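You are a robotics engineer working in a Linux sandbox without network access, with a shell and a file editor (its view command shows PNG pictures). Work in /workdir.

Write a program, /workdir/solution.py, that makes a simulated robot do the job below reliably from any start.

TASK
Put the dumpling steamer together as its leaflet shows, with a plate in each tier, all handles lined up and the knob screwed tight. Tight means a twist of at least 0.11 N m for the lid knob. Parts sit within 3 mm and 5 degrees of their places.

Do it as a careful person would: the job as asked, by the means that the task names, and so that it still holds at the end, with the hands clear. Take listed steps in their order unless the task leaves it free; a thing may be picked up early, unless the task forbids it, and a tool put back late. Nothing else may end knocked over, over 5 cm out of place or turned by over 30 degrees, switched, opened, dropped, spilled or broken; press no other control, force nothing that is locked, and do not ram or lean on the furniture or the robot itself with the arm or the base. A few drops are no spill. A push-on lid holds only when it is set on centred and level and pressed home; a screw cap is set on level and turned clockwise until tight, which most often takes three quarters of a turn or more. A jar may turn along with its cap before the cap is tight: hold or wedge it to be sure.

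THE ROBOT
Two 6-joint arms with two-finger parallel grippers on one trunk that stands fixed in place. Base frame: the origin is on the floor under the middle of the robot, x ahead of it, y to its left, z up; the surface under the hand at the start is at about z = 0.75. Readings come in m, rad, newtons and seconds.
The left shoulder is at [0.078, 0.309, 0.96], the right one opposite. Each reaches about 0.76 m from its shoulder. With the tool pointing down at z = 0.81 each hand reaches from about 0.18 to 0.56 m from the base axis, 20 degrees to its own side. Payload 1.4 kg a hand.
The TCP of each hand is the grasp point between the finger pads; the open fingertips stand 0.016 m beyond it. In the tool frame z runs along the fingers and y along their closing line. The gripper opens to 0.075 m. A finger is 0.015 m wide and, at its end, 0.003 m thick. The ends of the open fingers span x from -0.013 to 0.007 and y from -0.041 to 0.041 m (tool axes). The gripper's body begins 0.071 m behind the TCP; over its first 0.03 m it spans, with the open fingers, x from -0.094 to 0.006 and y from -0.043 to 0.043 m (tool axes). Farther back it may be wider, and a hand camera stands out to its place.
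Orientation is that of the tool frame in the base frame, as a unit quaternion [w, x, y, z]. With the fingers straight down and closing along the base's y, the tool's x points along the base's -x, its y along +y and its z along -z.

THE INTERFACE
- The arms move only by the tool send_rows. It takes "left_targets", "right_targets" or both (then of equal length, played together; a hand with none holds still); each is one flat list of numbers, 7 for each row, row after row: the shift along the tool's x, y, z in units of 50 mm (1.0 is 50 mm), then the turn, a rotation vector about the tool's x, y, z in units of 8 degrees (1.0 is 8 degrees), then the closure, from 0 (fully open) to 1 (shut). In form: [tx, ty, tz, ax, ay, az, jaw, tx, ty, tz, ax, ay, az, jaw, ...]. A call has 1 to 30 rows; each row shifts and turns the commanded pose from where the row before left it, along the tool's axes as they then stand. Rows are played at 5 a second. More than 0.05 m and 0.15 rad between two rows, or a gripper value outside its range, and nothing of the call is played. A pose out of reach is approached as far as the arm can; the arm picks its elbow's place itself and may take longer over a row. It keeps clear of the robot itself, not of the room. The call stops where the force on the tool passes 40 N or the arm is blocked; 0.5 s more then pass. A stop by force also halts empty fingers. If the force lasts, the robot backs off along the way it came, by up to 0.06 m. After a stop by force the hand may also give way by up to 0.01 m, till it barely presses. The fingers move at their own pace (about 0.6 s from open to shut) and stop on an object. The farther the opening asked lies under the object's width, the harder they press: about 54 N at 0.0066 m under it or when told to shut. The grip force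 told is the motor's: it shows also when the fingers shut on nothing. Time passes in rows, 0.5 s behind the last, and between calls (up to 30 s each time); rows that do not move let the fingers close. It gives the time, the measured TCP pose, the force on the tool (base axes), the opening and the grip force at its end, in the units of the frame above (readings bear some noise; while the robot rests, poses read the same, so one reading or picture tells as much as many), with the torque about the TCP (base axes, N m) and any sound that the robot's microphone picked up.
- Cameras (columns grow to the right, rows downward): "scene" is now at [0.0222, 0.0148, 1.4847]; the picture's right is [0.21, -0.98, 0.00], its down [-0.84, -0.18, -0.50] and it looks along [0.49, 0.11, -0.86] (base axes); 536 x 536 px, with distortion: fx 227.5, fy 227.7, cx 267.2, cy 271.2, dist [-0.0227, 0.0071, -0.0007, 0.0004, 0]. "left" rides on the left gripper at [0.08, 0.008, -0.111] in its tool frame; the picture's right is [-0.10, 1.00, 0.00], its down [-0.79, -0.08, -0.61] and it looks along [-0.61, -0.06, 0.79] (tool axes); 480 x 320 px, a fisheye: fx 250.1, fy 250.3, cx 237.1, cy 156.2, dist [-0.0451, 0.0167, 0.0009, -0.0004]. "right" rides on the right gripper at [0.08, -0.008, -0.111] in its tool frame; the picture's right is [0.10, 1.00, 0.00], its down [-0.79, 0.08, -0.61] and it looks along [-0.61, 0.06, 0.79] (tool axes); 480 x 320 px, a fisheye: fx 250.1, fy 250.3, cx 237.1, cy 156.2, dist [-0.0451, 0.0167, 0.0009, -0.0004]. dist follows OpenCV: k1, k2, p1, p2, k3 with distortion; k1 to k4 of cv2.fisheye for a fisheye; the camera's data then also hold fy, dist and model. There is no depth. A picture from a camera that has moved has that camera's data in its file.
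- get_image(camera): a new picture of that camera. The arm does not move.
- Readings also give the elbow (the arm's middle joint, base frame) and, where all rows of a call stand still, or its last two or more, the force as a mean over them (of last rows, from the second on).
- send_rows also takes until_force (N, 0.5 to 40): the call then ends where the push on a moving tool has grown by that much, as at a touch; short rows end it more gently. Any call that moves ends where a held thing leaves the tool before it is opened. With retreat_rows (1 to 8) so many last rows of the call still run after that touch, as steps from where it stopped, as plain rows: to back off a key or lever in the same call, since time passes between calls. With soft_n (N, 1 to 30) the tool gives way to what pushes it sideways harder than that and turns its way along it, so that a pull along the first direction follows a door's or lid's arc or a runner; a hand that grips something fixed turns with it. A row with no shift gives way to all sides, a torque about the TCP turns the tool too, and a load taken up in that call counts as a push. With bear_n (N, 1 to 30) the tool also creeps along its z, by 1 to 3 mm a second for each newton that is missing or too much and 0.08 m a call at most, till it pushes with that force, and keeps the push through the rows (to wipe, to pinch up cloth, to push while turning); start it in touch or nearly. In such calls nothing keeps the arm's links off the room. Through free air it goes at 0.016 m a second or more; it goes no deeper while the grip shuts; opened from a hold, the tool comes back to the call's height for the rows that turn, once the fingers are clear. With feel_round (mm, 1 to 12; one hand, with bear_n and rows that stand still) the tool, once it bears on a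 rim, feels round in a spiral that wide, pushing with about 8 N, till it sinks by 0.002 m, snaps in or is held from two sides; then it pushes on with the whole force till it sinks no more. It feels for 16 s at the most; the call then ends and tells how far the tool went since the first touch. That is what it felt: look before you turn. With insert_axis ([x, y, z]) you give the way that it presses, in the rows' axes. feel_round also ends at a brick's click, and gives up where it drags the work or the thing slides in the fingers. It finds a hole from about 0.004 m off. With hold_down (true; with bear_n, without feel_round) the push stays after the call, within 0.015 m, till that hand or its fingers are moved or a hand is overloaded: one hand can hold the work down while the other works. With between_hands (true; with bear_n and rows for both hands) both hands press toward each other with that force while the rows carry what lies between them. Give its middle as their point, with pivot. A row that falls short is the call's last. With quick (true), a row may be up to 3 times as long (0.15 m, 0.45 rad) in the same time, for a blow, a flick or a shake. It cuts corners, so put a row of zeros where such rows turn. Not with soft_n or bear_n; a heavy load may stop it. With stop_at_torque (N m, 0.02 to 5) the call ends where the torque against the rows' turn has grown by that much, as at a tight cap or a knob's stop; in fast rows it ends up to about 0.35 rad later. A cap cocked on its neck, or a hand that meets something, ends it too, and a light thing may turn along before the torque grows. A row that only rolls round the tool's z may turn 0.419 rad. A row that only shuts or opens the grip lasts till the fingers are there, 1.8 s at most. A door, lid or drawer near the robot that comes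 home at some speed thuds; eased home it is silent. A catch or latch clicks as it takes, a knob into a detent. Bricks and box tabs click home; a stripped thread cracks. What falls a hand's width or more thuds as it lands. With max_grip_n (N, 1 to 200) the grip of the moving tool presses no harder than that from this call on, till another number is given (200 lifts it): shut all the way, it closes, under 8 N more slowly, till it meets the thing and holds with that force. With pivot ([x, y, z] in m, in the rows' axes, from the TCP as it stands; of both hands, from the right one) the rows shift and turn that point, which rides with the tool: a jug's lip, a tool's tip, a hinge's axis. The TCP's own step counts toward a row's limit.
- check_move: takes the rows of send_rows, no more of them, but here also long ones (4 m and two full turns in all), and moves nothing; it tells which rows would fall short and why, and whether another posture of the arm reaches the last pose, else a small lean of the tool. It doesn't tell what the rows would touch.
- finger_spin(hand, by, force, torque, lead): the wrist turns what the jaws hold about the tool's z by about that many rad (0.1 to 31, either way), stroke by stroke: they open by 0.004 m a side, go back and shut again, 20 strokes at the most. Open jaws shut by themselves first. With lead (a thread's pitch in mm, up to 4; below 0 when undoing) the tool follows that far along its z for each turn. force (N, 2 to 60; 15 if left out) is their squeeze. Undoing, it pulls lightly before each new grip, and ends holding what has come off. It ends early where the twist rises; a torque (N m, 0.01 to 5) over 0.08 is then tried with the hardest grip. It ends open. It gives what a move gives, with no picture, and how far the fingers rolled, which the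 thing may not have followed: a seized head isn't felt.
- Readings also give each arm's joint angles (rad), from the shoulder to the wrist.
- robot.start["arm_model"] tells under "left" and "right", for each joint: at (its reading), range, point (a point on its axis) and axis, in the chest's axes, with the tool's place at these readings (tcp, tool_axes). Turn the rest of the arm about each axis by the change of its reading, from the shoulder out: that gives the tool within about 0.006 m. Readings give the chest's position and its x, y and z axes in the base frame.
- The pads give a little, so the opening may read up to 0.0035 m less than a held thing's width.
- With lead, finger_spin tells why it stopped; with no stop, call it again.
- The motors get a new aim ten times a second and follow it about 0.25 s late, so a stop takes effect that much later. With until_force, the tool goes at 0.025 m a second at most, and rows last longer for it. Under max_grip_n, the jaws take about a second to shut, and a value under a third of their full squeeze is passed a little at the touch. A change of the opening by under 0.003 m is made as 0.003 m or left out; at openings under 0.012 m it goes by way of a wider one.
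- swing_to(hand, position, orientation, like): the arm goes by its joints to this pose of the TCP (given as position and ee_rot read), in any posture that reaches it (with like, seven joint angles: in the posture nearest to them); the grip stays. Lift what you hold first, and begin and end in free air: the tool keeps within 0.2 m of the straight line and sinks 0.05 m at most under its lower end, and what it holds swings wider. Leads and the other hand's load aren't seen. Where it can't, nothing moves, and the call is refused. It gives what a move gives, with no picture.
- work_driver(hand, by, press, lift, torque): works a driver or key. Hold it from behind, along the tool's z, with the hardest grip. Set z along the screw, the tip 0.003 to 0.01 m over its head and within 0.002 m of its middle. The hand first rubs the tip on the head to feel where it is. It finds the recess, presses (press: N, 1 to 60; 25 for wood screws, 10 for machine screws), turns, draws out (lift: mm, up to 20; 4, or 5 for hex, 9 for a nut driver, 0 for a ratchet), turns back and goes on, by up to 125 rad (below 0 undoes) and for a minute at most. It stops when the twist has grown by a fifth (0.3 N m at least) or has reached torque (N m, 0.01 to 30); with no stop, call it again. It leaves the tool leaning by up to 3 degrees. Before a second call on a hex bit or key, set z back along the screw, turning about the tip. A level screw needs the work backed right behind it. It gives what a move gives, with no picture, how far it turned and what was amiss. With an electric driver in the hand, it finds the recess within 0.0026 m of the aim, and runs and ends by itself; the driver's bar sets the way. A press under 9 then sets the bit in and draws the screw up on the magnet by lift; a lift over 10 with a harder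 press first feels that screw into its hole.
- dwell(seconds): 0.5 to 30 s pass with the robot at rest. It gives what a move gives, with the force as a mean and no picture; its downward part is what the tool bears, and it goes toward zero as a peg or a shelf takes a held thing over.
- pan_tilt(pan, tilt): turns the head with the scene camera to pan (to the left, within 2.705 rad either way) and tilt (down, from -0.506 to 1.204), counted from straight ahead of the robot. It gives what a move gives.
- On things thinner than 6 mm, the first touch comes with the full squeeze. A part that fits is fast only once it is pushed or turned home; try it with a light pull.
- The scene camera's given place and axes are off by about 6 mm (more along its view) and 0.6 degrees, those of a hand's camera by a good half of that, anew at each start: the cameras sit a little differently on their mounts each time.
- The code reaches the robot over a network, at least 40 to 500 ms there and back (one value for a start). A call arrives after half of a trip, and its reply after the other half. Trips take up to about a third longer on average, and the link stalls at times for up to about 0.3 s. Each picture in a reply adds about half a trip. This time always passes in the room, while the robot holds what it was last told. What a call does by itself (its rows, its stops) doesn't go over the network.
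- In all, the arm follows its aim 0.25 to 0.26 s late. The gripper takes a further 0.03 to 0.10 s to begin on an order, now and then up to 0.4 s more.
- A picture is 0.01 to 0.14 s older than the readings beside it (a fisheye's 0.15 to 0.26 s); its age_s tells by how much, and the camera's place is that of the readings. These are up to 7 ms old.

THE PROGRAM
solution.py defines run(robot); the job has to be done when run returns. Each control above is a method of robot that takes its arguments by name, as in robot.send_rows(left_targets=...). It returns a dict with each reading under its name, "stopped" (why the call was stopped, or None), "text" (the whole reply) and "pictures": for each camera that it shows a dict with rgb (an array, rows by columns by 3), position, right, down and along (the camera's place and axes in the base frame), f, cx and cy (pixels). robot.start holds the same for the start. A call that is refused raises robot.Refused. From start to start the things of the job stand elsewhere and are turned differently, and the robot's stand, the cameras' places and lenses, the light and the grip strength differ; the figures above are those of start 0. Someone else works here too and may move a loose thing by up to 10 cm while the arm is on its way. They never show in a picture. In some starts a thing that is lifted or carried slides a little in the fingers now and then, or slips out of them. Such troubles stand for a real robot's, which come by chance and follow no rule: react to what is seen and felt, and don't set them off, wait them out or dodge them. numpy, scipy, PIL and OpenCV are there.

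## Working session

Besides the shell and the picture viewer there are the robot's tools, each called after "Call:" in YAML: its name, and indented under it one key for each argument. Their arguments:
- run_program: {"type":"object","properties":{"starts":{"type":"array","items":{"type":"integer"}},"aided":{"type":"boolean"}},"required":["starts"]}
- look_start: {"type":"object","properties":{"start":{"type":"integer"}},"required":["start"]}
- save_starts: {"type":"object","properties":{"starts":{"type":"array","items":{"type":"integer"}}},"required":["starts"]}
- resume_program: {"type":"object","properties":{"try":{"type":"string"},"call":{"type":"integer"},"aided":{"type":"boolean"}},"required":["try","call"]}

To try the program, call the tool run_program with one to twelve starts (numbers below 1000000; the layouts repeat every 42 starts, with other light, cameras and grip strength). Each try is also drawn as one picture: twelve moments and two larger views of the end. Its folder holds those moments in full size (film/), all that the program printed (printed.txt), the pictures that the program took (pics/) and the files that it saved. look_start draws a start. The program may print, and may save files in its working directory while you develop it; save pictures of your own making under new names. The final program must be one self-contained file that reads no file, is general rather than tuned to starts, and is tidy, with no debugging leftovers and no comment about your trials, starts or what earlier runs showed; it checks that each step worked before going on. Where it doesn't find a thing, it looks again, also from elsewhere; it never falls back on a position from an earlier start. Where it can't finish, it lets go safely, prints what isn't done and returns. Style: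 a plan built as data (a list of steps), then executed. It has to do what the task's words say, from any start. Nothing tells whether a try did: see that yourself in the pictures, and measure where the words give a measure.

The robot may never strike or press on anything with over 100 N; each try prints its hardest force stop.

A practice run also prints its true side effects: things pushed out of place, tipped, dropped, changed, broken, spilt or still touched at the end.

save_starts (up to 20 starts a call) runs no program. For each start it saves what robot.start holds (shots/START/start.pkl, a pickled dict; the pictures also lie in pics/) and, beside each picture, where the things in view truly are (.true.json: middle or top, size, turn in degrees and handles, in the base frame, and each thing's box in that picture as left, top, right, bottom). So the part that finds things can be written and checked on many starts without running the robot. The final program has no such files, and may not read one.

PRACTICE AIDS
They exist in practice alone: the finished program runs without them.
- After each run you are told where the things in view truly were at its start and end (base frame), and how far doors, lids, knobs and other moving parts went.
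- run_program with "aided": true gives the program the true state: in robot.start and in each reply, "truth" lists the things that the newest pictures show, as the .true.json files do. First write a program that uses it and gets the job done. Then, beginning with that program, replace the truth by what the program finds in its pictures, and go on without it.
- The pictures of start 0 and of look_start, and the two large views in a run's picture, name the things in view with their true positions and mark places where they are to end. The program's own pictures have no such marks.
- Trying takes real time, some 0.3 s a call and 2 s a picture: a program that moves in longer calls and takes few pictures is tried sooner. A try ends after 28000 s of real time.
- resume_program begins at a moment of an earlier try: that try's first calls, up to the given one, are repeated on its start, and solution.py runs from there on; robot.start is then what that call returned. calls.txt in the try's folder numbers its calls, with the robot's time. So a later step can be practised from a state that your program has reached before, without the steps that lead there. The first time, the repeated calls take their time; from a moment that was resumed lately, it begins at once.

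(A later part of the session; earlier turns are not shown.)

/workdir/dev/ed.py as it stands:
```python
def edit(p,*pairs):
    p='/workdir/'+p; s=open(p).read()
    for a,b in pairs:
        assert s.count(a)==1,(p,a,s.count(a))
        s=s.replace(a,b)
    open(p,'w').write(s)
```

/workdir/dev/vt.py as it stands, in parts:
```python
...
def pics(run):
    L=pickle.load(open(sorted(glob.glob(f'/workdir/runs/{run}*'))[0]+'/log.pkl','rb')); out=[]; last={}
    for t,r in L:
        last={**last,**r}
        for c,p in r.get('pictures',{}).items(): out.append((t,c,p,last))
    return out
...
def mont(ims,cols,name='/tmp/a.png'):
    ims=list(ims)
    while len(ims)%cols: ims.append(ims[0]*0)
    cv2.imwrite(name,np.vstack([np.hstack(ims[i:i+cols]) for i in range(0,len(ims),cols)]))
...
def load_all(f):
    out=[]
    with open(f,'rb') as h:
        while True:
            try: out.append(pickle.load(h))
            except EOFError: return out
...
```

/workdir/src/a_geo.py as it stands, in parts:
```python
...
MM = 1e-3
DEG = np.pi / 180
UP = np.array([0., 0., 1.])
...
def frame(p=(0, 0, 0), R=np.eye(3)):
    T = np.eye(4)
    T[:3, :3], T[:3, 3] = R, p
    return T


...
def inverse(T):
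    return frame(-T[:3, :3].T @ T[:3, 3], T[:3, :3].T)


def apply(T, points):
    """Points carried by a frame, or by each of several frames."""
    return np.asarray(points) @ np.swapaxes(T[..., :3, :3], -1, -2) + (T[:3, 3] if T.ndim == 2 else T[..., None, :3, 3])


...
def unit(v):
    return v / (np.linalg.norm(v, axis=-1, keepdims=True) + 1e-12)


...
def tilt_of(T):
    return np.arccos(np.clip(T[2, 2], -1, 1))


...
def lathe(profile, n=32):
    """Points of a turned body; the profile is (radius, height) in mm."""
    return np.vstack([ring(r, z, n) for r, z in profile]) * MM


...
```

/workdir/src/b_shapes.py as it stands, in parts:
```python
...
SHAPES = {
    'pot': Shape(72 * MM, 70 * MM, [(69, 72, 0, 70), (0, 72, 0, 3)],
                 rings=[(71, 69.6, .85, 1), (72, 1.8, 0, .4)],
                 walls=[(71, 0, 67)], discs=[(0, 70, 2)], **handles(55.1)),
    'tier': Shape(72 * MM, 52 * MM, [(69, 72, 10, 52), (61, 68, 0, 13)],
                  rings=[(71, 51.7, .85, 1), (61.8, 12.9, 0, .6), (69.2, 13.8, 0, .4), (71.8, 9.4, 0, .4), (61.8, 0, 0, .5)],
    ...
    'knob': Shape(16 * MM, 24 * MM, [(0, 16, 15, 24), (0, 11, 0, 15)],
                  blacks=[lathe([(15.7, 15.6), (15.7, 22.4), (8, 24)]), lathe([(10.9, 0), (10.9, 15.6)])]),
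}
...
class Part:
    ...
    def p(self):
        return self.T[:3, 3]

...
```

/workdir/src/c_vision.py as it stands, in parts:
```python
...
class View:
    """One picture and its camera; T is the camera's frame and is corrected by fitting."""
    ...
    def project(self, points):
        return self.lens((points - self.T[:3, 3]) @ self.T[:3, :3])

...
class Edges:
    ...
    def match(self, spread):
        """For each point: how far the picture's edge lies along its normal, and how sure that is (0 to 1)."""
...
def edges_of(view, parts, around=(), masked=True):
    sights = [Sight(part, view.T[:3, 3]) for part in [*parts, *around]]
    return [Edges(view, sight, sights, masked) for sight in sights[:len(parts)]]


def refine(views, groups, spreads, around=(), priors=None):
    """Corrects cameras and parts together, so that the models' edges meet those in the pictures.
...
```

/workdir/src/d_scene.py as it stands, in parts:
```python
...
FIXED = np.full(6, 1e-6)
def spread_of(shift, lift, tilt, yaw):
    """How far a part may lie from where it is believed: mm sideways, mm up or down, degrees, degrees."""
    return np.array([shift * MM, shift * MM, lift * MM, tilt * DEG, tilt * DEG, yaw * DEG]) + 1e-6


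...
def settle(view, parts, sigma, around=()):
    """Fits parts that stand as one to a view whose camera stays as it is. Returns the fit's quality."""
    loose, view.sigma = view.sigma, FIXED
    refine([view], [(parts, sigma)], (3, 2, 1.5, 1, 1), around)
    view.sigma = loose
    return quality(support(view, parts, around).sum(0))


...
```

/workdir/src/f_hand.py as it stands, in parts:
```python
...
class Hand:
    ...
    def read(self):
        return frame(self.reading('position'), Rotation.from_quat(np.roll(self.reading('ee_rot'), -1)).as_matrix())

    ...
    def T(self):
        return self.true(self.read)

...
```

View /tmp/c.png

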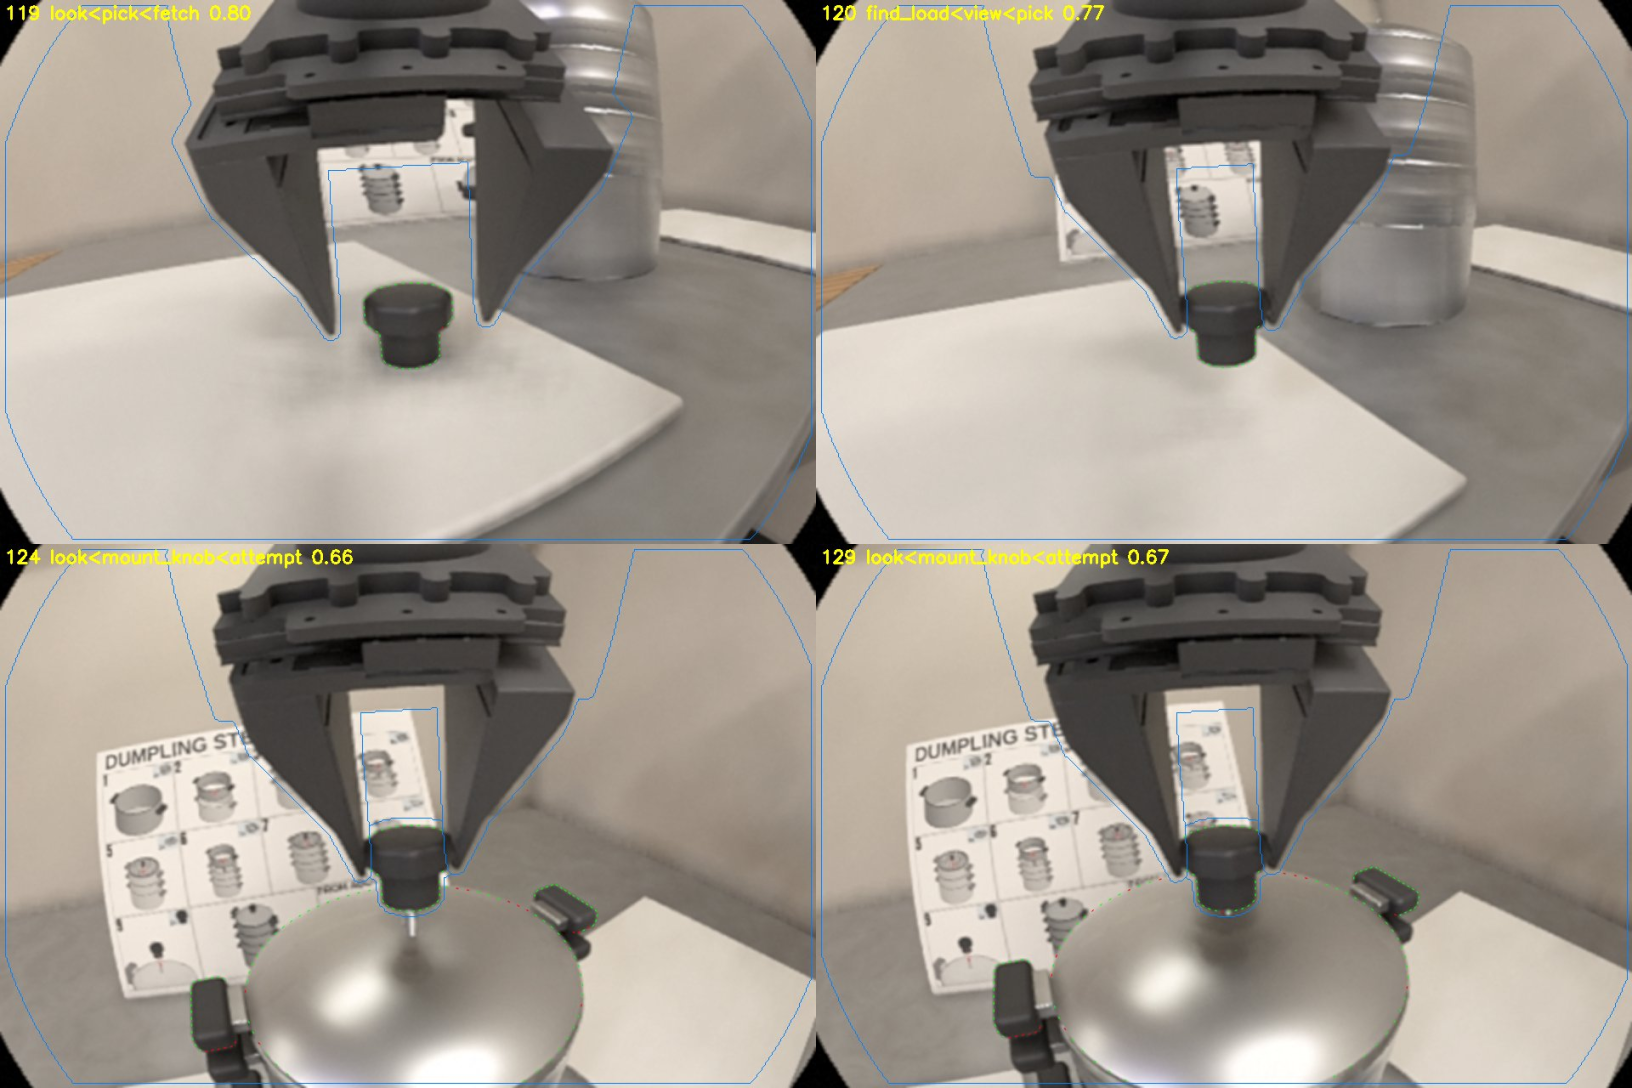

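```bash
cd /workdir && cat > /tmp/k1.py <<'E'
exec(open('/workdir/dev/vt.py').read())
ims=[]
for run,pics_ in (('037_start29',[119,90]),('037_start18',None),('037_start7',None),('033_start24',None)):
    C=load_all(f'runs/{run}/cases.pkl'); P={n:p for n,c,p in load_all(f'runs/{run}/pics.pkl')}
    cs=[c for c in C if c['pic'] in pics_ and c['parts'][-1][0]=='knob'] if pics_ else [c for c in C if 'read_knob' in c['who']][4:6]
    for c in cs[:2]:
        v=View(P[c['pic']]); v.T=c['T2']; k=Part('knob',c['parts2'][-1]); u=v.project(k.middle-UP*.006).astype(int)
        im=v.rgb[u[1]-38:u[1]+38,u[0]-38:u[0]+38][::-1,::-1,::-1]
        ims.append(cv2.resize((255*(im/255.)**.55).astype(np.uint8),None,fx=5,fy=5,interpolation=cv2.INTER_CUBIC))
mont(ims,4,'/tmp/c.png')
print([t for t in c['truth'] if 'knob' in t['name']])
E
python /tmp/k1.py
```

```text
[{'name': 'lid knob', 'centre': [0.466, 0.155, 0.984], 'size': [0.032, 0.032, 0.024], 'yaw': -106.0, 'tilt': 0, 'foot_top_z': [0.972, 0.996]}]
```

View /tmp/c.png

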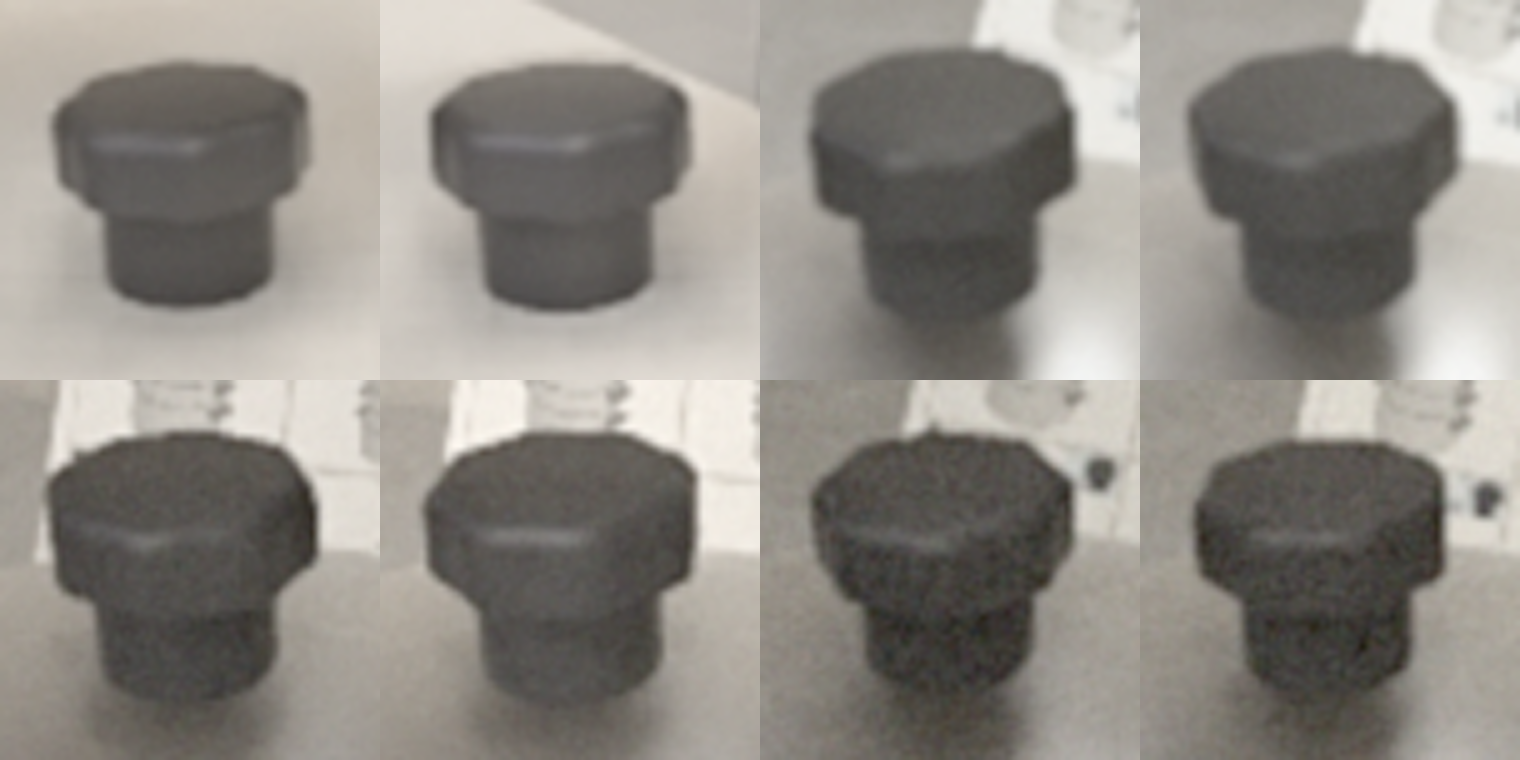

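```bash
cd /workdir && cat > /tmp/k2.py <<'E'
exec(open('/workdir/dev/vt.py').read())
from scipy.optimize import least_squares
data=[]
for d in sorted(glob.glob('runs/028*')+glob.glob('runs/031_start[69]')+glob.glob('runs/033_start16')+glob.glob('runs/033_start24')+glob.glob('runs/034*')+glob.glob('runs/037_start36')+glob.glob('runs/037_start7')+glob.glob('runs/037_start18')):
    C=[c for c in load_all(d+'/cases.pkl') if 'read_knob' in c['who'] and 'find_load' not in c['who']][::3]
    if not C: continue
    P={n:p for n,c,p in load_all(d+'/pics.pkl')}
    for c in C:
        v=View(P[c['pic']]); v.T=c['T2']; v.open=np.unpackbits(c['open']).reshape(v.open.shape); v.pivot=c['pivot']; v.sigma=spread_of(7,5,4,4)
        lid,knob=[Part(k,T) for (k,_),T in zip(c['parts'],c['parts2'])]
        refine([v],[([lid],FIXED)],(1.5,1,1,1),[knob])
        tk=[t for t in c['truth'] if 'knob' in t['name']][0]; tl=[t for t in c['truth'] if t['name']=='steamer lid'][0]
        z=(tk['centre'][2]-tl['centre'][2])+.010
        knob.T=lid.T@frame(UP*z); del v.rgb
        data.append((d,v,lid,knob))
pickle.dump([(d,v.__dict__,l.T,k.T) for d,v,l,k in data],open('/tmp/kdata.pkl','wb')); print(len(data))
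E
python /tmp/k2.py; cat > /tmp/k3.py <<'E'
exec(open('/workdir/dev/vt.py').read())
from scipy.optimize import least_squares
data=[]
for d,vd,l,k in pickle.load(open('/tmp/kdata.pkl','rb')):
    v=View.__new__(View); v.__dict__.update(vd); data.append((d,v,Part('lid',l),Part('knob',k)))
def setp(x):
    rn,rh,z0,z1,rt,zt,zb=x[:7]
    SHAPES['knob'].blacks=[lathe([(rh,z0),(rh,z1),(rt,zt)]),lathe([(rn,zb),(rn,z0)])]
def report(tag):
    R=[]
    for d,v,l,k in data:
        g=Part('knob',k.T); settle(v,[g],spread_of(3,3,5,0))
        eye=v.T[:3,3]; away=unit((k.p-eye)*[1,1,0]); el=np.arctan2((eye-k.middle)[2],np.linalg.norm((eye-k.middle)[:2]))
        R.append([el/DEG,(g.p-k.p)@away/MM,(g.p-k.p)[2]/MM,g.T[:3,2]@away/DEG,(g.p-k.p)@np.cross(UP,away)/MM])
    R=np.array(R); print(tag,'elev, away, z, tilt away, side: mean',R.mean(0),'sd',R.std(0))
    for d in sorted({x[0] for x in data}): m=[x[0]==d for x in data]; print('   ',d,R[m].mean(0))
x=np.array([10.9,15.7,15.6,22.4,8,24,0]); setp(x); report('old')
for it in range(4):
    obs=[]
    for d,v,l,k in data:
        e=edges_of(v,[k])[0]; o,b=e.match(1.5); keep=b>.4
        obs.append((e.pixels+e.normal*o[:,None])[keep])
    def res(x):
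        setp(x); out=[]
        for (d,v,l,k),o in zip(data,obs):
            hs=[cv2.convexHull(np.float32(v.project(apply(k.T,b)))) for b in SHAPES['knob'].blacks]
            out+=[max(cv2.pointPolygonTest(h,(float(p[0]),float(p[1])),True) for h in hs) for p in o[::2]]
        return np.r_[out,(x[4]-12)*.5]
    r=least_squares(res,x+[0,0,0,0,0,0,.01],diff_step=None,x_scale=1,loss='soft_l1',f_scale=.5,jac=lambda x:np.array([(res(x+.1*e)-res(x-.1*e))/.2 for e in np.eye(7)]).T,max_nfev=4); x=r.x; print(x,np.std(r.fun)); setp(x)
report('new')
E
time python /tmp/k3.py
```

```text
101
old elev, away, z, tilt away, side: mean [28.57  1.36 -1.56 -2.62 -0.21] sd [4.63 0.48 0.4  0.68 0.33]
    runs/028_start20 [32.72  1.28 -1.39 -2.75 -0.03]
    runs/028_start21 [27.05  0.97 -1.28 -2.9  -0.17]
    runs/028_start23 [28.97  1.32 -1.79 -2.38 -0.17]
    runs/028_start34 [28.73  1.01 -1.28 -2.63 -0.26]
    runs/031_start6 [29.03  1.69 -1.73 -2.67  0.01]
    runs/031_start9 [26.57  1.52 -1.74 -2.55 -0.41]
    runs/033_start16 [27.25  1.33 -1.71 -2.64 -0.45]
    runs/033_start24 [28.16  1.56 -1.68 -2.42 -0.11]
    runs/034_start15 [28.77  1.44 -1.62 -2.35 -0.24]
    runs/037_start18 [29.77  1.45 -1.61 -2.92 -0.48]
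    runs/037_start36 [28.95  1.03 -1.39 -2.57 -0.17]
    runs/037_start7 [27.15  1.31 -1.26 -2.87 -0.23]
[10.81 15.35 13.88 21.2   8.03 24.   -1.51] 0.8689331450515319
[10.77 15.31 13.32 21.61 13.   22.95 -1.07] 0.6922481858625822
[10.77 15.41 13.38 20.92 14.19 22.47 -1.03] 0.6881420562630014
[10.76 15.42 13.42 20.85 14.22 22.45 -1.05] 0.688180616048661
new elev, away, z, tilt away, side: mean [28.57 -0.03  0.    0.15 -0.21] sd [4.63 0.36 0.38 0.37 0.33]
    runs/028_start20 [32.72 -0.14  0.37 -0.17 -0.04]
    runs/028_start21 [27.05 -0.26  0.04 -0.07 -0.19]
    runs/028_start23 [28.97  0.06 -0.26  0.15 -0.18]
    runs/028_start34 [28.73 -0.42  0.35  0.09 -0.25]
    runs/031_start6 [29.03  0.24 -0.09  0.23  0.02]
    runs/031_start9 [26.57  0.01 -0.17  0.41 -0.39]
    runs/033_start16 [27.25 -0.22 -0.11  0.33 -0.44]
    runs/033_start24 [28.16  0.39 -0.26  0.08 -0.11]
    runs/034_start15 [28.77  0.03 -0.03  0.36 -0.25]
    runs/037_start18 [29.77  0.05  0.02  0.04 -0.47]
    runs/037_start36 [28.95 -0.39  0.22  0.05 -0.18]
    runs/037_start7 [27.15  0.02  0.13  0.   -0.24]
real	0m4.367s
user	0m5.234s
sys	0m0.150s
```

```bash
cd /workdir && python - <<'E'
exec(open('dev/ed.py').read())
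edit('src/b_shapes.py',("blacks=[lathe([(15.7, 15.6), (15.7, 22.4), (8, 24)]), lathe([(10.9, 0), (10.9, 15.6)])]","blacks=[lathe([(15.4, 14.7), (15.4, 22.15), (14.2, 23.75)]), lathe([(10.75, .25), (10.75, 14.7)])]"))
E
cat > /tmp/k4.py <<'E'
exec(open('/workdir/dev/vt.py').read())
for d in sorted(glob.glob('runs/028*')+glob.glob('runs/031_start[69]')+glob.glob('runs/033_start16')+glob.glob('runs/033_start24')+glob.glob('runs/034*')+glob.glob('runs/037_start36')+glob.glob('runs/037_start7')+glob.glob('runs/037_start18')+glob.glob('runs/037_start29')):
    C=load_all(d+'/cases.pkl'); P={n:p for n,c,p in load_all(d+'/pics.pkl')}; R=[]
    for a,c in zip(C,C[1:]):
        if not(c['who'].startswith('look<mount_knob') and len(c['parts'])==1 and 'find_load' in a['who']): continue
        v=View(P[c['pic']]); v.T=c['T2']; v.open=np.unpackbits(a['open']).reshape(v.open.shape)
        lid=Part('lid',c['parts2'][0]); k=Part('knob',c['T2']@inverse(a['T2'])@a['parts2'][0])
        for _ in range(3): settle(v,[k],spread_of(2,2,3,3))
        tk=[t for t in c['truth'] if 'knob' in t['name']][0]; tl=[t for t in c['truth'] if t['name']=='steamer lid'][0]
        away=unit((k.p-v.T[:3,3])*[1,1,0]); true=np.array(tk['centre'])-tl['centre']+UP*.010; e=apply(k.T,UP*.012)-UP*.012-lid.p-true
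        R.append([e@away/MM,e@np.cross(UP,away)/MM,e[2]/MM,k.T[:3,2]@away/DEG,tilt_of(k.T)/DEG,tk['tilt']])
    print(d,len(R),np.mean(R,0),np.std(R,0)[:4])
E
python /tmp/k4.py
```

```text
runs/028_start20 6 [ 0.81 -0.56 -1.66  3.64  3.65  5.  ] [0.36 0.16 0.24 0.49]
runs/028_start21 3 [-0.03  0.24 -1.81  1.56  2.03  3.  ] [0.18 0.55 0.29 1.5 ]
runs/028_start23 3 [-0.5   0.69 -1.3   1.    2.07  3.  ] [0.22 0.24 0.11 1.43]
runs/028_start34 7 [ 0.13  0.24 -1.36  2.41  2.88  3.43] [0.46 0.16 0.29 1.49]
runs/031_start6 3 [ 0.84  0.73 -1.61  3.79  3.8   5.33] [0.13 0.53 0.12 0.62]
runs/031_start9 3 [ 1.05 -0.07 -1.75  1.69  2.16  2.67] [0.58 0.14 0.23 1.41]
runs/033_start16 3 [ 0.73 -0.13 -1.58  3.2   3.21  3.67] [0.27 0.34 0.13 0.11]
runs/033_start24 6 [ 0.75 -0.25 -1.88  2.41  2.49  3.  ] [0.24 0.22 0.24 1.14]
runs/034_start15 6 [ 0.98  0.14 -1.69  2.86  3.06  3.33] [0.34 0.28 0.37 1.21]
runs/037_start18 7 [ 1.31 -0.21 -2.04  3.22  3.25  4.86] [0.32 0.26 0.27 0.59]
runs/037_start29 27 [ 1.53  0.3  -2.09  3.23  3.27  4.59] [0.52 0.32 0.33 0.54]
runs/037_start36 6 [-0.09  0.2  -1.1   3.51  3.56  3.67] [0.29 0.27 0.2  1.22]
runs/037_start7 5 [ 0.39  0.29 -1.74  2.98  2.99  4.8 ] [0.34 0.18 0.34 0.27]
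```

```bash
cd /workdir && grep -n "STROKE\|KNOB\|stroke\|TROUBLE\|TEXT\|STACK\|CENTRE" runs/037_start36/trace.txt | awk -F: '$1>0' | sed -n '/STROKEPLAN/,$p' | cut -d: -f2- | cut -c1-210 | tail -52
```

```text
1285.7 c788   TEXT ['stops so far: 1, the hardest at 40 N']
1287.6 c789   TEXT ['stops so far: 1, the hardest at 40 N']
1290.8 c790   TEXT ['stops so far: 1, the hardest at 40 N']
1292.6 c791   TEXT ['stops so far: 1, the hardest at 40 N']
1294.2 c792   TEXT ['stops so far: 1, the hardest at 40 N']
1295.3 c793   TEXT ['stops so far: 1, the hardest at 40 N']
1296.5 c794   TEXT ['stops so far: 1, the hardest at 40 N']
1298.1 c795   TEXT ['stops so far: 1, the hardest at 40 N']
1299.7 c796   TEXT ['stops so far: 1, the hardest at 40 N']
1300.8 c797   TEXT ['stops so far: 1, the hardest at 40 N']
1301.8 c798   TEXT ['stops so far: 1, the hardest at 40 N']
1303.2 c799   TEXT ['stops so far: 1, the hardest at 40 N']
1304.5 c800   TEXT ['stops so far: 1, the hardest at 40 N']
1305.5 c801   TEXT ['stops so far: 1, the hardest at 40 N']
1306.5 c802   TEXT ['stops so far: 1, the hardest at 40 N']
1307.7 c803   TEXT ['stops so far: 1, the hardest at 40 N']
1308.8 c804   TEXT ['stops so far: 1, the hardest at 40 N']
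1309.8 c805   TEXT ['stops so far: 1, the hardest at 40 N']
1310.8 c806   TEXT ['stops so far: 1, the hardest at 40 N']
1311.8 c807   TEXT ['stops so far: 1, the hardest at 40 N']
1312.7 c808   TEXT ['stops so far: 1, the hardest at 40 N']
1313.7 c809   TEXT ['stops so far: 1, the hardest at 40 N']
1314.7 c810   TEXT ['stops so far: 1, the hardest at 40 N']
1316.9 c811   TEXT ['stops so far: 1, the hardest at 40 N']
1320.0 c812   TEXT ['stops so far: 1, the hardest at 40 N']
1321.8 c813   TEXT ['stops so far: 1, the hardest at 40 N']
1323.2 c814   TEXT ['stops so far: 1, the hardest at 40 N']
1324.4 c815   TEXT ['stops so far: 1, the hardest at 40 N']
1325.3 c816   TEXT ['stops so far: 1, the hardest at 40 N']
1326.9 c817   TEXT ['stops so far: 1, the hardest at 40 N']
1328.3 c818   TEXT ['stops so far: 1, the hardest at 40 N']
1329.3 c819   TEXT ['stops so far: 1, the hardest at 40 N']
1330.2 c820   TEXT ['stops so far: 1, the hardest at 40 N']
1331.6 c821   TEXT ['stops so far: 1, the hardest at 40 N']
1332.8 c822   TEXT ['stops so far: 1, the hardest at 40 N']
1333.8 c823   TEXT ['stops so far: 1, the hardest at 40 N']
1334.7 c824   TEXT ['stops so far: 1, the hardest at 40 N']
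1335.9 c825   TEXT ['stops so far: 1, the hardest at 40 N']
1336.9 c826   TEXT ['stops so far: 1, the hardest at 40 N']
1337.8 c827   TEXT ['stops so far: 1, the hardest at 40 N']
1338.8 c828   TEXT ['stops so far: 1, the hardest at 40 N']
1339.8 c829   TEXT ['stops so far: 1, the hardest at 40 N']
1339.8 c829 CENTRE t(2,0) t(3,1) t(4,1) l(6,1) k(6,1) pot [0.531, 0.166] -> t(2,1) t(3,2) t(3,3) l(4,4) k(4,4) pot [0.531, 0.166] | t(2,1;-1) t(3,2;-2) t(3,3;-3) l(4,4;-2) k(4,4;-12) pot [0.531, 0.166] -91.0
1340.8 c830   TEXT ['stops so far: 1, the hardest at 40 N']
1343.0 c831   TEXT ['stops so far: 1, the hardest at 40 N']
1346.8 c832   TEXT ['stops so far: 1, the hardest at 40 N']
1347.5 c833   TEXT ['stops so far: 1, the hardest at 40 N']
1350.9 c834   TEXT ['stops so far: 1, the hardest at 40 N']
1350.9 c835     STACK est t(0.2,-0.6;-0.1) t(0.8,0.2;-0.9) t(0.7,0.0;-2.8) l(0.7,0.2;-1.3) TRUE t(2,1;-1) t(3,2;-2) t(3,3;-3) l(4,4;-2) k(4,4;-12) pot [0.531, 0.166] -91.0
1354.8 c836   TEXT ['stops so far: 1, the hardest at 40 N']
1356.4 c837   TEXT ['stops so far: 1, the hardest at 40 N']
1359.8 c838   TEXT ['stops so far: 1, the hardest at 40 N']
```

```bash
cd /workdir && awk '/STEP knob within/{f=1} /STEP first tier/{f=0} f' runs/037_start32/trace.txt | cut -c1-200 | grep -v "jaws"; awk '/STEP knob on the stud/{f=1} f' runs/037_start32/trace.txt | grep -v jaws | cut -c1-200 | head -12; grep -B8 "has no free way\|does not lie" runs/037_start32/trace.txt | cut -c1-180; grep -B6 "does not get there" runs/037_start7/trace.txt | cut -c1-220
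```

```text
  21.7 c14 STEP knob within reach
  26.5 c15 left travel<park n1 to [ 173  555 1021] off [2.5 5.4 1.5] 0.3 F [-2.8 -5.5 -4.6] Tz -0.06 
  28.9 c16 right travel<park n1 to [ 241 -329 1000] off [0.9 1.1 0.4] 0.5 F [ 0.4  1.6 -1.6] Tz -0.01 
  28.9 c17 SURVEY stack 1 pot err [-1.3  0.0 -0.0] yaw 0.2 tilt 0.0/0
  28.9 c17     [531 594 754] lid err [ 3.4  9.5 -3.3] yaw 0.2 tilt 3.1/6
  28.9 c17     [ 439 -293  755] plate err [-1.1  0.1 -2.7] yaw 0.0 tilt 0.8/0
  28.9 c17     [475 -93 754] plate err [-0.4 -1.0 -3.1] yaw 0.0 tilt 0.9/0
  28.9 c17     [ 285 -102  754] plate err [ 0.3 -1.2 -3.2] yaw 0.0 tilt 0.2/0
  28.9 c17     [293 595 756] tier err [ 0.0  7.9 -2.2] yaw 0.2 tilt 1.6/0
  28.9 c17     [315 344 754] tier err [ 0.5  4.2 -4.2] yaw 0.1 tilt 0.5/0
  28.9 c17     [488 345 754] tier err [ 3.3  4.6 -4.0] yaw 0.3 tilt 0.8/0
  28.9 c17     [570 105 754] knob err [-6.0 -0.0  4.0] yaw 0.0 tilt 0.0/0
  37.3 c19 left travel<go_to_look n3 to [547 110 836] off [-1.2 -2.7  0.3] 0.1 F [-2.0  0.6  0.3] Tz -0.02 
  37.3 c20   pic8 POSES 76 12 53 -2 -6 24 40 33 40 29 22 -6 26 49 51 8 0 19 26 4 21 21 16 -2 26 53 knob err [-1.2 -1.2  2.4] yaw 0.0 tilt 0.0/0
  37.3 c20 DONE knob within reach
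 677.0 c434 STEP knob on the stud
 684.2 c435 right travel<park n1 to [ 239 -328 1001] off [-1.4  1.6  1.2] 0.3 F [ 0.4  1.0 -0.4] Tz 0.00 
 684.2 c436 SURVEY stack 8 pot err [-0.3 -1.0  0.0] yaw -0.2 tilt 0.0/0
 691.2 c438 left travel<go_to_look n3 to [612 166 822] off [ 1.5 -0.3 -3.0] 0.4 F [ 5.6 -0.6 -1.7] Tz -0.02 
 691.2 c439   pic82 POSES 72 11 -6 13 33 32 38 38 10 3 3 58 57 4 -3 20 27 27 18 21 17 -1 6 43 40 4 knob err [  1.5 -10.9   3.3] yaw 0.0 tilt 0.0/0
 702.2 c440 left travel<park n3 to [ 172  551 1023] off [1.5 0.5 3.0] 0.9 F [0.7 3.3 1.6] Tz -0.07 
 706.6 c441 right travel<go_to_look n3 to [563   7 853] off [1.6 2.3 0.5] 0.4 F [9.9 7.1 1.2] Tz 0.05 
 706.6 c442   pic83 POSES 74 9 -0 56 57 32 1 -8 33 41 29 39 21 -1 -5 46 45 3 -2 25 27 22 23 31 29 -9 knob err [0.8 2.5 2.3] yaw 0.0 tilt 0.0/0
 706.6 c442 TROUBLE no knob is within reach plan_transfer<fetch<mount_knob
 726.9 c444 right recover<attempt n1 to [541  -4 882] off [-0.0 -2.4  2.6] 0.3 F [4.2 2.4 0.4] Tz 0.04 
 730.8 c445 right travel<park n3 to [ 240 -327 1005] off [0.2 3.0 4.5] 0.6 F [-1.8  0.7 -1.3] Tz -0.03 
 730.8 c446 SURVEY stack 8 pot err [-0.3 -1.0  0.0] yaw -0.2 tilt 0.0/0
 395.6 c261 STEP third tier
 402.1 c262 left travel<park n3 to [ 170  551 1018] off [-0.3  1.4 -2.5] 0.6 F [-0.2 -3.1 -1.8] Tz -0.02 
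 402.1 c263 SURVEY stack 5 pot err [-0.3 -1.0  0.0] yaw -0.3 tilt 0.0/0
 402.1 c263 PLAN tier left final True cost 0.0 from [488.0 345.0 754.0] to [424.0 118.0 894.0] tilt 15 yaw -32 -> -60
 403.9 c264 left jaws 22 -> 22.3 0.1
 407.9 c265 left travel<pick n1 to [444 288 856] off [ 2.1 -1.6 -1.0] 0.4 F [-3.6  0.6 -0.4] Tz 0.05 
 407.9 c266   pic51 look<pick<fetch q 0.59 (138+28) moved 71.6 2.1 tier err [ 34.9 -59.2  -5.4] yaw -3.9 tilt 3.8/0 [1.3s]
 407.9 c266     bias [ 18.6 -42.6   0.9] [-2.5 -1.4 -4.9]
 407.9 c266 TROUBLE the tier does not lie as expected pick<fetch<add
--
 467.6 c300     bias [0.3 0.8 2.4] [-0.7 -4.0  1.4]
 467.6 c300     STACK est t(0.3,-0.9;-0.1) t(0.2,-0.3;0.2) t(1.7,0.6;0.4) TRUE t(0,-2;0) t(0,-2;0) t(2,-2;0) pot [0.424, 0.119] -90.0
 467.6 c300 DONE line up its handles
 467.6 c300 STEP plate in the third tier
 474.1 c301 right travel<park n1 to [ 239 -331 1001] off [-1.1 -0.6  0.7] 0.5 F [-4.3  2.4 -4.4] Tz -0.08 
 474.1 c302 SURVEY stack 6 pot err [-0.3 -1.0  0.0] yaw -0.2 tilt 0.0/0
 474.1 c302 PLAN plate left final True cost 0.5 from [475.0 -93.0 754.0] to [425.0 119.0 907.0] tilt 31 yaw -40 -> -40
 476.7 c303 left jaws 40 -> 40.3 0.1
 476.7 c303 TROUBLE the left hand has no free way travel<pick<fetch
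 741.3 c426   TEXT ['left hand out of reach, approached as far as the arm can: row 26 (row 26: the arm would meet the other arm; short by 0.028 m and 0.0 rad)']
 741.3 c426 left travel<pick n3 to [ 288 -218  890] off [ 23.6 -20.5  54.4] 0.9 F [ 2.4 -5.8  1.2] Tz 0.02 
 742.2 c427   TEXT ['left hand out of reach, approached as far as the arm can: row 1 (row 1: the arm would meet the other arm; short by 0.032 m and 0.0 rad)']
 742.2 c427 left travel<pick n1 to [ 288 -218  890] off [ 23.6 -20.5  54.3] 0.8 F [ 3.1 -5.0  0.9] Tz 0.05 
 743.2 c428   TEXT ['left hand out of reach, approached as far as the arm can: row 1 (row 1: the arm would meet the other arm; short by 0.031 m and 0.0 rad)']
 743.2 c428 left travel<pick n1 to [ 288 -218  890] off [ 23.6 -20.5  54.4] 0.8 F [ 2.5 -4.0  0.9] Tz 0.02 
 743.2 c428 TROUBLE the left hand does not get there travel<pick<fetch
```

```bash
cd /workdir && wc -l src/*.py && cat src/j_stack.py
```

```text
  118 src/a_geo.py
  124 src/b_shapes.py
  327 src/c_vision.py
  147 src/d_scene.py
  162 src/e_arm.py
  175 src/f_hand.py
  133 src/g_plan.py
  220 src/h_job.py
  127 src/i_carry.py
   87 src/j_stack.py
   71 src/k_handles.py
  192 src/l_knob.py
  108 src/m_run.py
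 1991 total
    # ------------------------------------------------------------ stacking

    def centre(self, hand, play):
        """Centres what the hand holds, and the parts under it, over the pot; `play` is how far it can shift each way.

        It feels for the ends of that play, which give a little. Each shorter swing then leaves one more part in the middle."""
        middle, axes = hand.T[:3, 3], np.eye(3)[:2]
        for axis in [*axes] * 2:
            aim, ends = hand.true(hand.aim), []
            for sign in (1, -1):
                hand.move([shifted(aim, axis * (axis @ (middle - aim[:3, 3]) + sign * (1.7 * play + 5 * MM)))], step=3 * MM, onward=True)
                ends.append(hand.T[:3, 3])
            middle = middle + 1.6 * axis * (axis @ (np.mean(ends, 0) - middle))
            for k, far in enumerate(np.arange(play - PLAY, -PLAY / 2, -PLAY)):
                hand.creep(middle + (-1) ** k * (1.2 * far + 1 * MM) * axis)
            hand.creep(middle)
        for part in self.stack:
            part.T = shifted(part.T, (self.stack[0].p - part.p) * [1, 1, 0])

    def fit_in(self, hand, goal):
        """Dips the load's low edge into the rim, draws it against the wall, and lets the rest of it follow."""
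        kind = hand.load.kind
        seat, dip, back = SEAT[kind], DIP[kind], 6 * MM

        def at(lean, back, up):
            low = goal[:3, :3] @ low_side(kind, hand.grip)
            return shifted(goal @ leaning(kind, hand.grip, lean), up * UP - back * low) @ hand.grip

        self.travel(hand, at(1, back, seat + .035))
        self.look(hand, self.stack, reach=9 * DEG)
        for _ in range(4):
            hand.reach(at(1, back, seat + .008), 1.2 * MM)
            self.look(hand, self.stack)
            if miss(hand.T, at(1, back, seat + .008)) < 1.8 * MM and gap(hand.T, at(1, back, 0))[1] < 2 * DEG:
                break
        inside, gently = max(seat - dip - 6 * MM, 0), dict(step=2.5 * MM, turn=1 * DEG, until_force=30)
        hand.move([at(1, back, seat - dip)], **gently)
        hand.reach(at(1, back, seat - dip), 2 * MM, 1)
        hand.move([at(1, -5 * MM, seat - dip), at(0, -4 * MM, inside)], onward=True, **gently)
        if inside:
            if hand.load.p[2] > goal[2, 3] + inside + 6 * MM:
                return False
            hand.move([at(0, -1 * MM, inside * .7), at(0, 0, 6 * MM)], onward=True, **gently)
            if hand.load.p[2] > goal[2, 3] + 14 * MM:
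                return False
            self.centre(hand, PLAY * len(self.handled) + .5 * MM)
            hand.move([shifted(hand.true(hand.aim), UP * (goal[2, 3] - hand.load.p[2]))], onward=True, **gently)
            return True
        hand.move([at(0, -1 * MM, -2 * MM), at(0, 0, -5 * MM)], onward=True, **gently)
        sunk = hand.load.p[2] < goal[2, 3] + 4 * MM
        hand.move([at(0, 0, -2 * MM)], onward=True, **gently)
        return sunk

    def misfit(self, part):
        """How a part sits on the stack: its sideways shift, height and tilt from its place."""
        T = inverse(self.place_for(part.kind)) @ part.T
        return np.linalg.norm(T[:2, 3]), T[2, 3], tilt_of(T)

    def accept(self, hand, part, reach=5 * DEG):
        """Looks whether a part sits in its place, and if so counts it to the stack."""
        view = self.look(hand, self.stack + [part], reach=reach)
        refine([view], [(self.stack, FIXED), ([part], spread_of(3, 3, 3, 4))], (3, 2, 1.5, 1, 1))
        shift, height, tilt = np.divide(self.misfit(part), 1.8 if part.kind == 'plate' else 1)
        seen = quality(support(view, [part], self.stack)[0]) > FOUND[part.kind]
        if not (seen and shift < 4.5 * MM and -6 * MM < height < 3.5 * MM and tilt < 3 * DEG):
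            return False
        part.T = level([*part.p[:2], self.place_for(part.kind)[2, 3]], yaw_of(part.T))
        self.loose.remove(part)
        self.stack.append(part)
        return True

    def add(self, kind):
        parts = self.find(kind)
        hand = self.on_stack(parts[0]) and self.go_to_look(parts[0].middle, .22, self.stack + parts[:1])
        if hand and self.accept(hand, parts[0], 9 * DEG):
            return
        hand, goal = self.fetch(parts)
        part = hand.load
        for _ in range(3):
            if self.fit_in(hand, goal):
                break
            hand.move([shifted(hand.true(hand.aim), UP * (SEAT[kind] + .025))], step=.008, onward=True)
        else:
            raise Trouble(f'the {kind} does not go into its place')
        self.release(hand)
        if not self.accept(hand, part):
            raise Trouble(f'the {kind} does not sit in its place')
```

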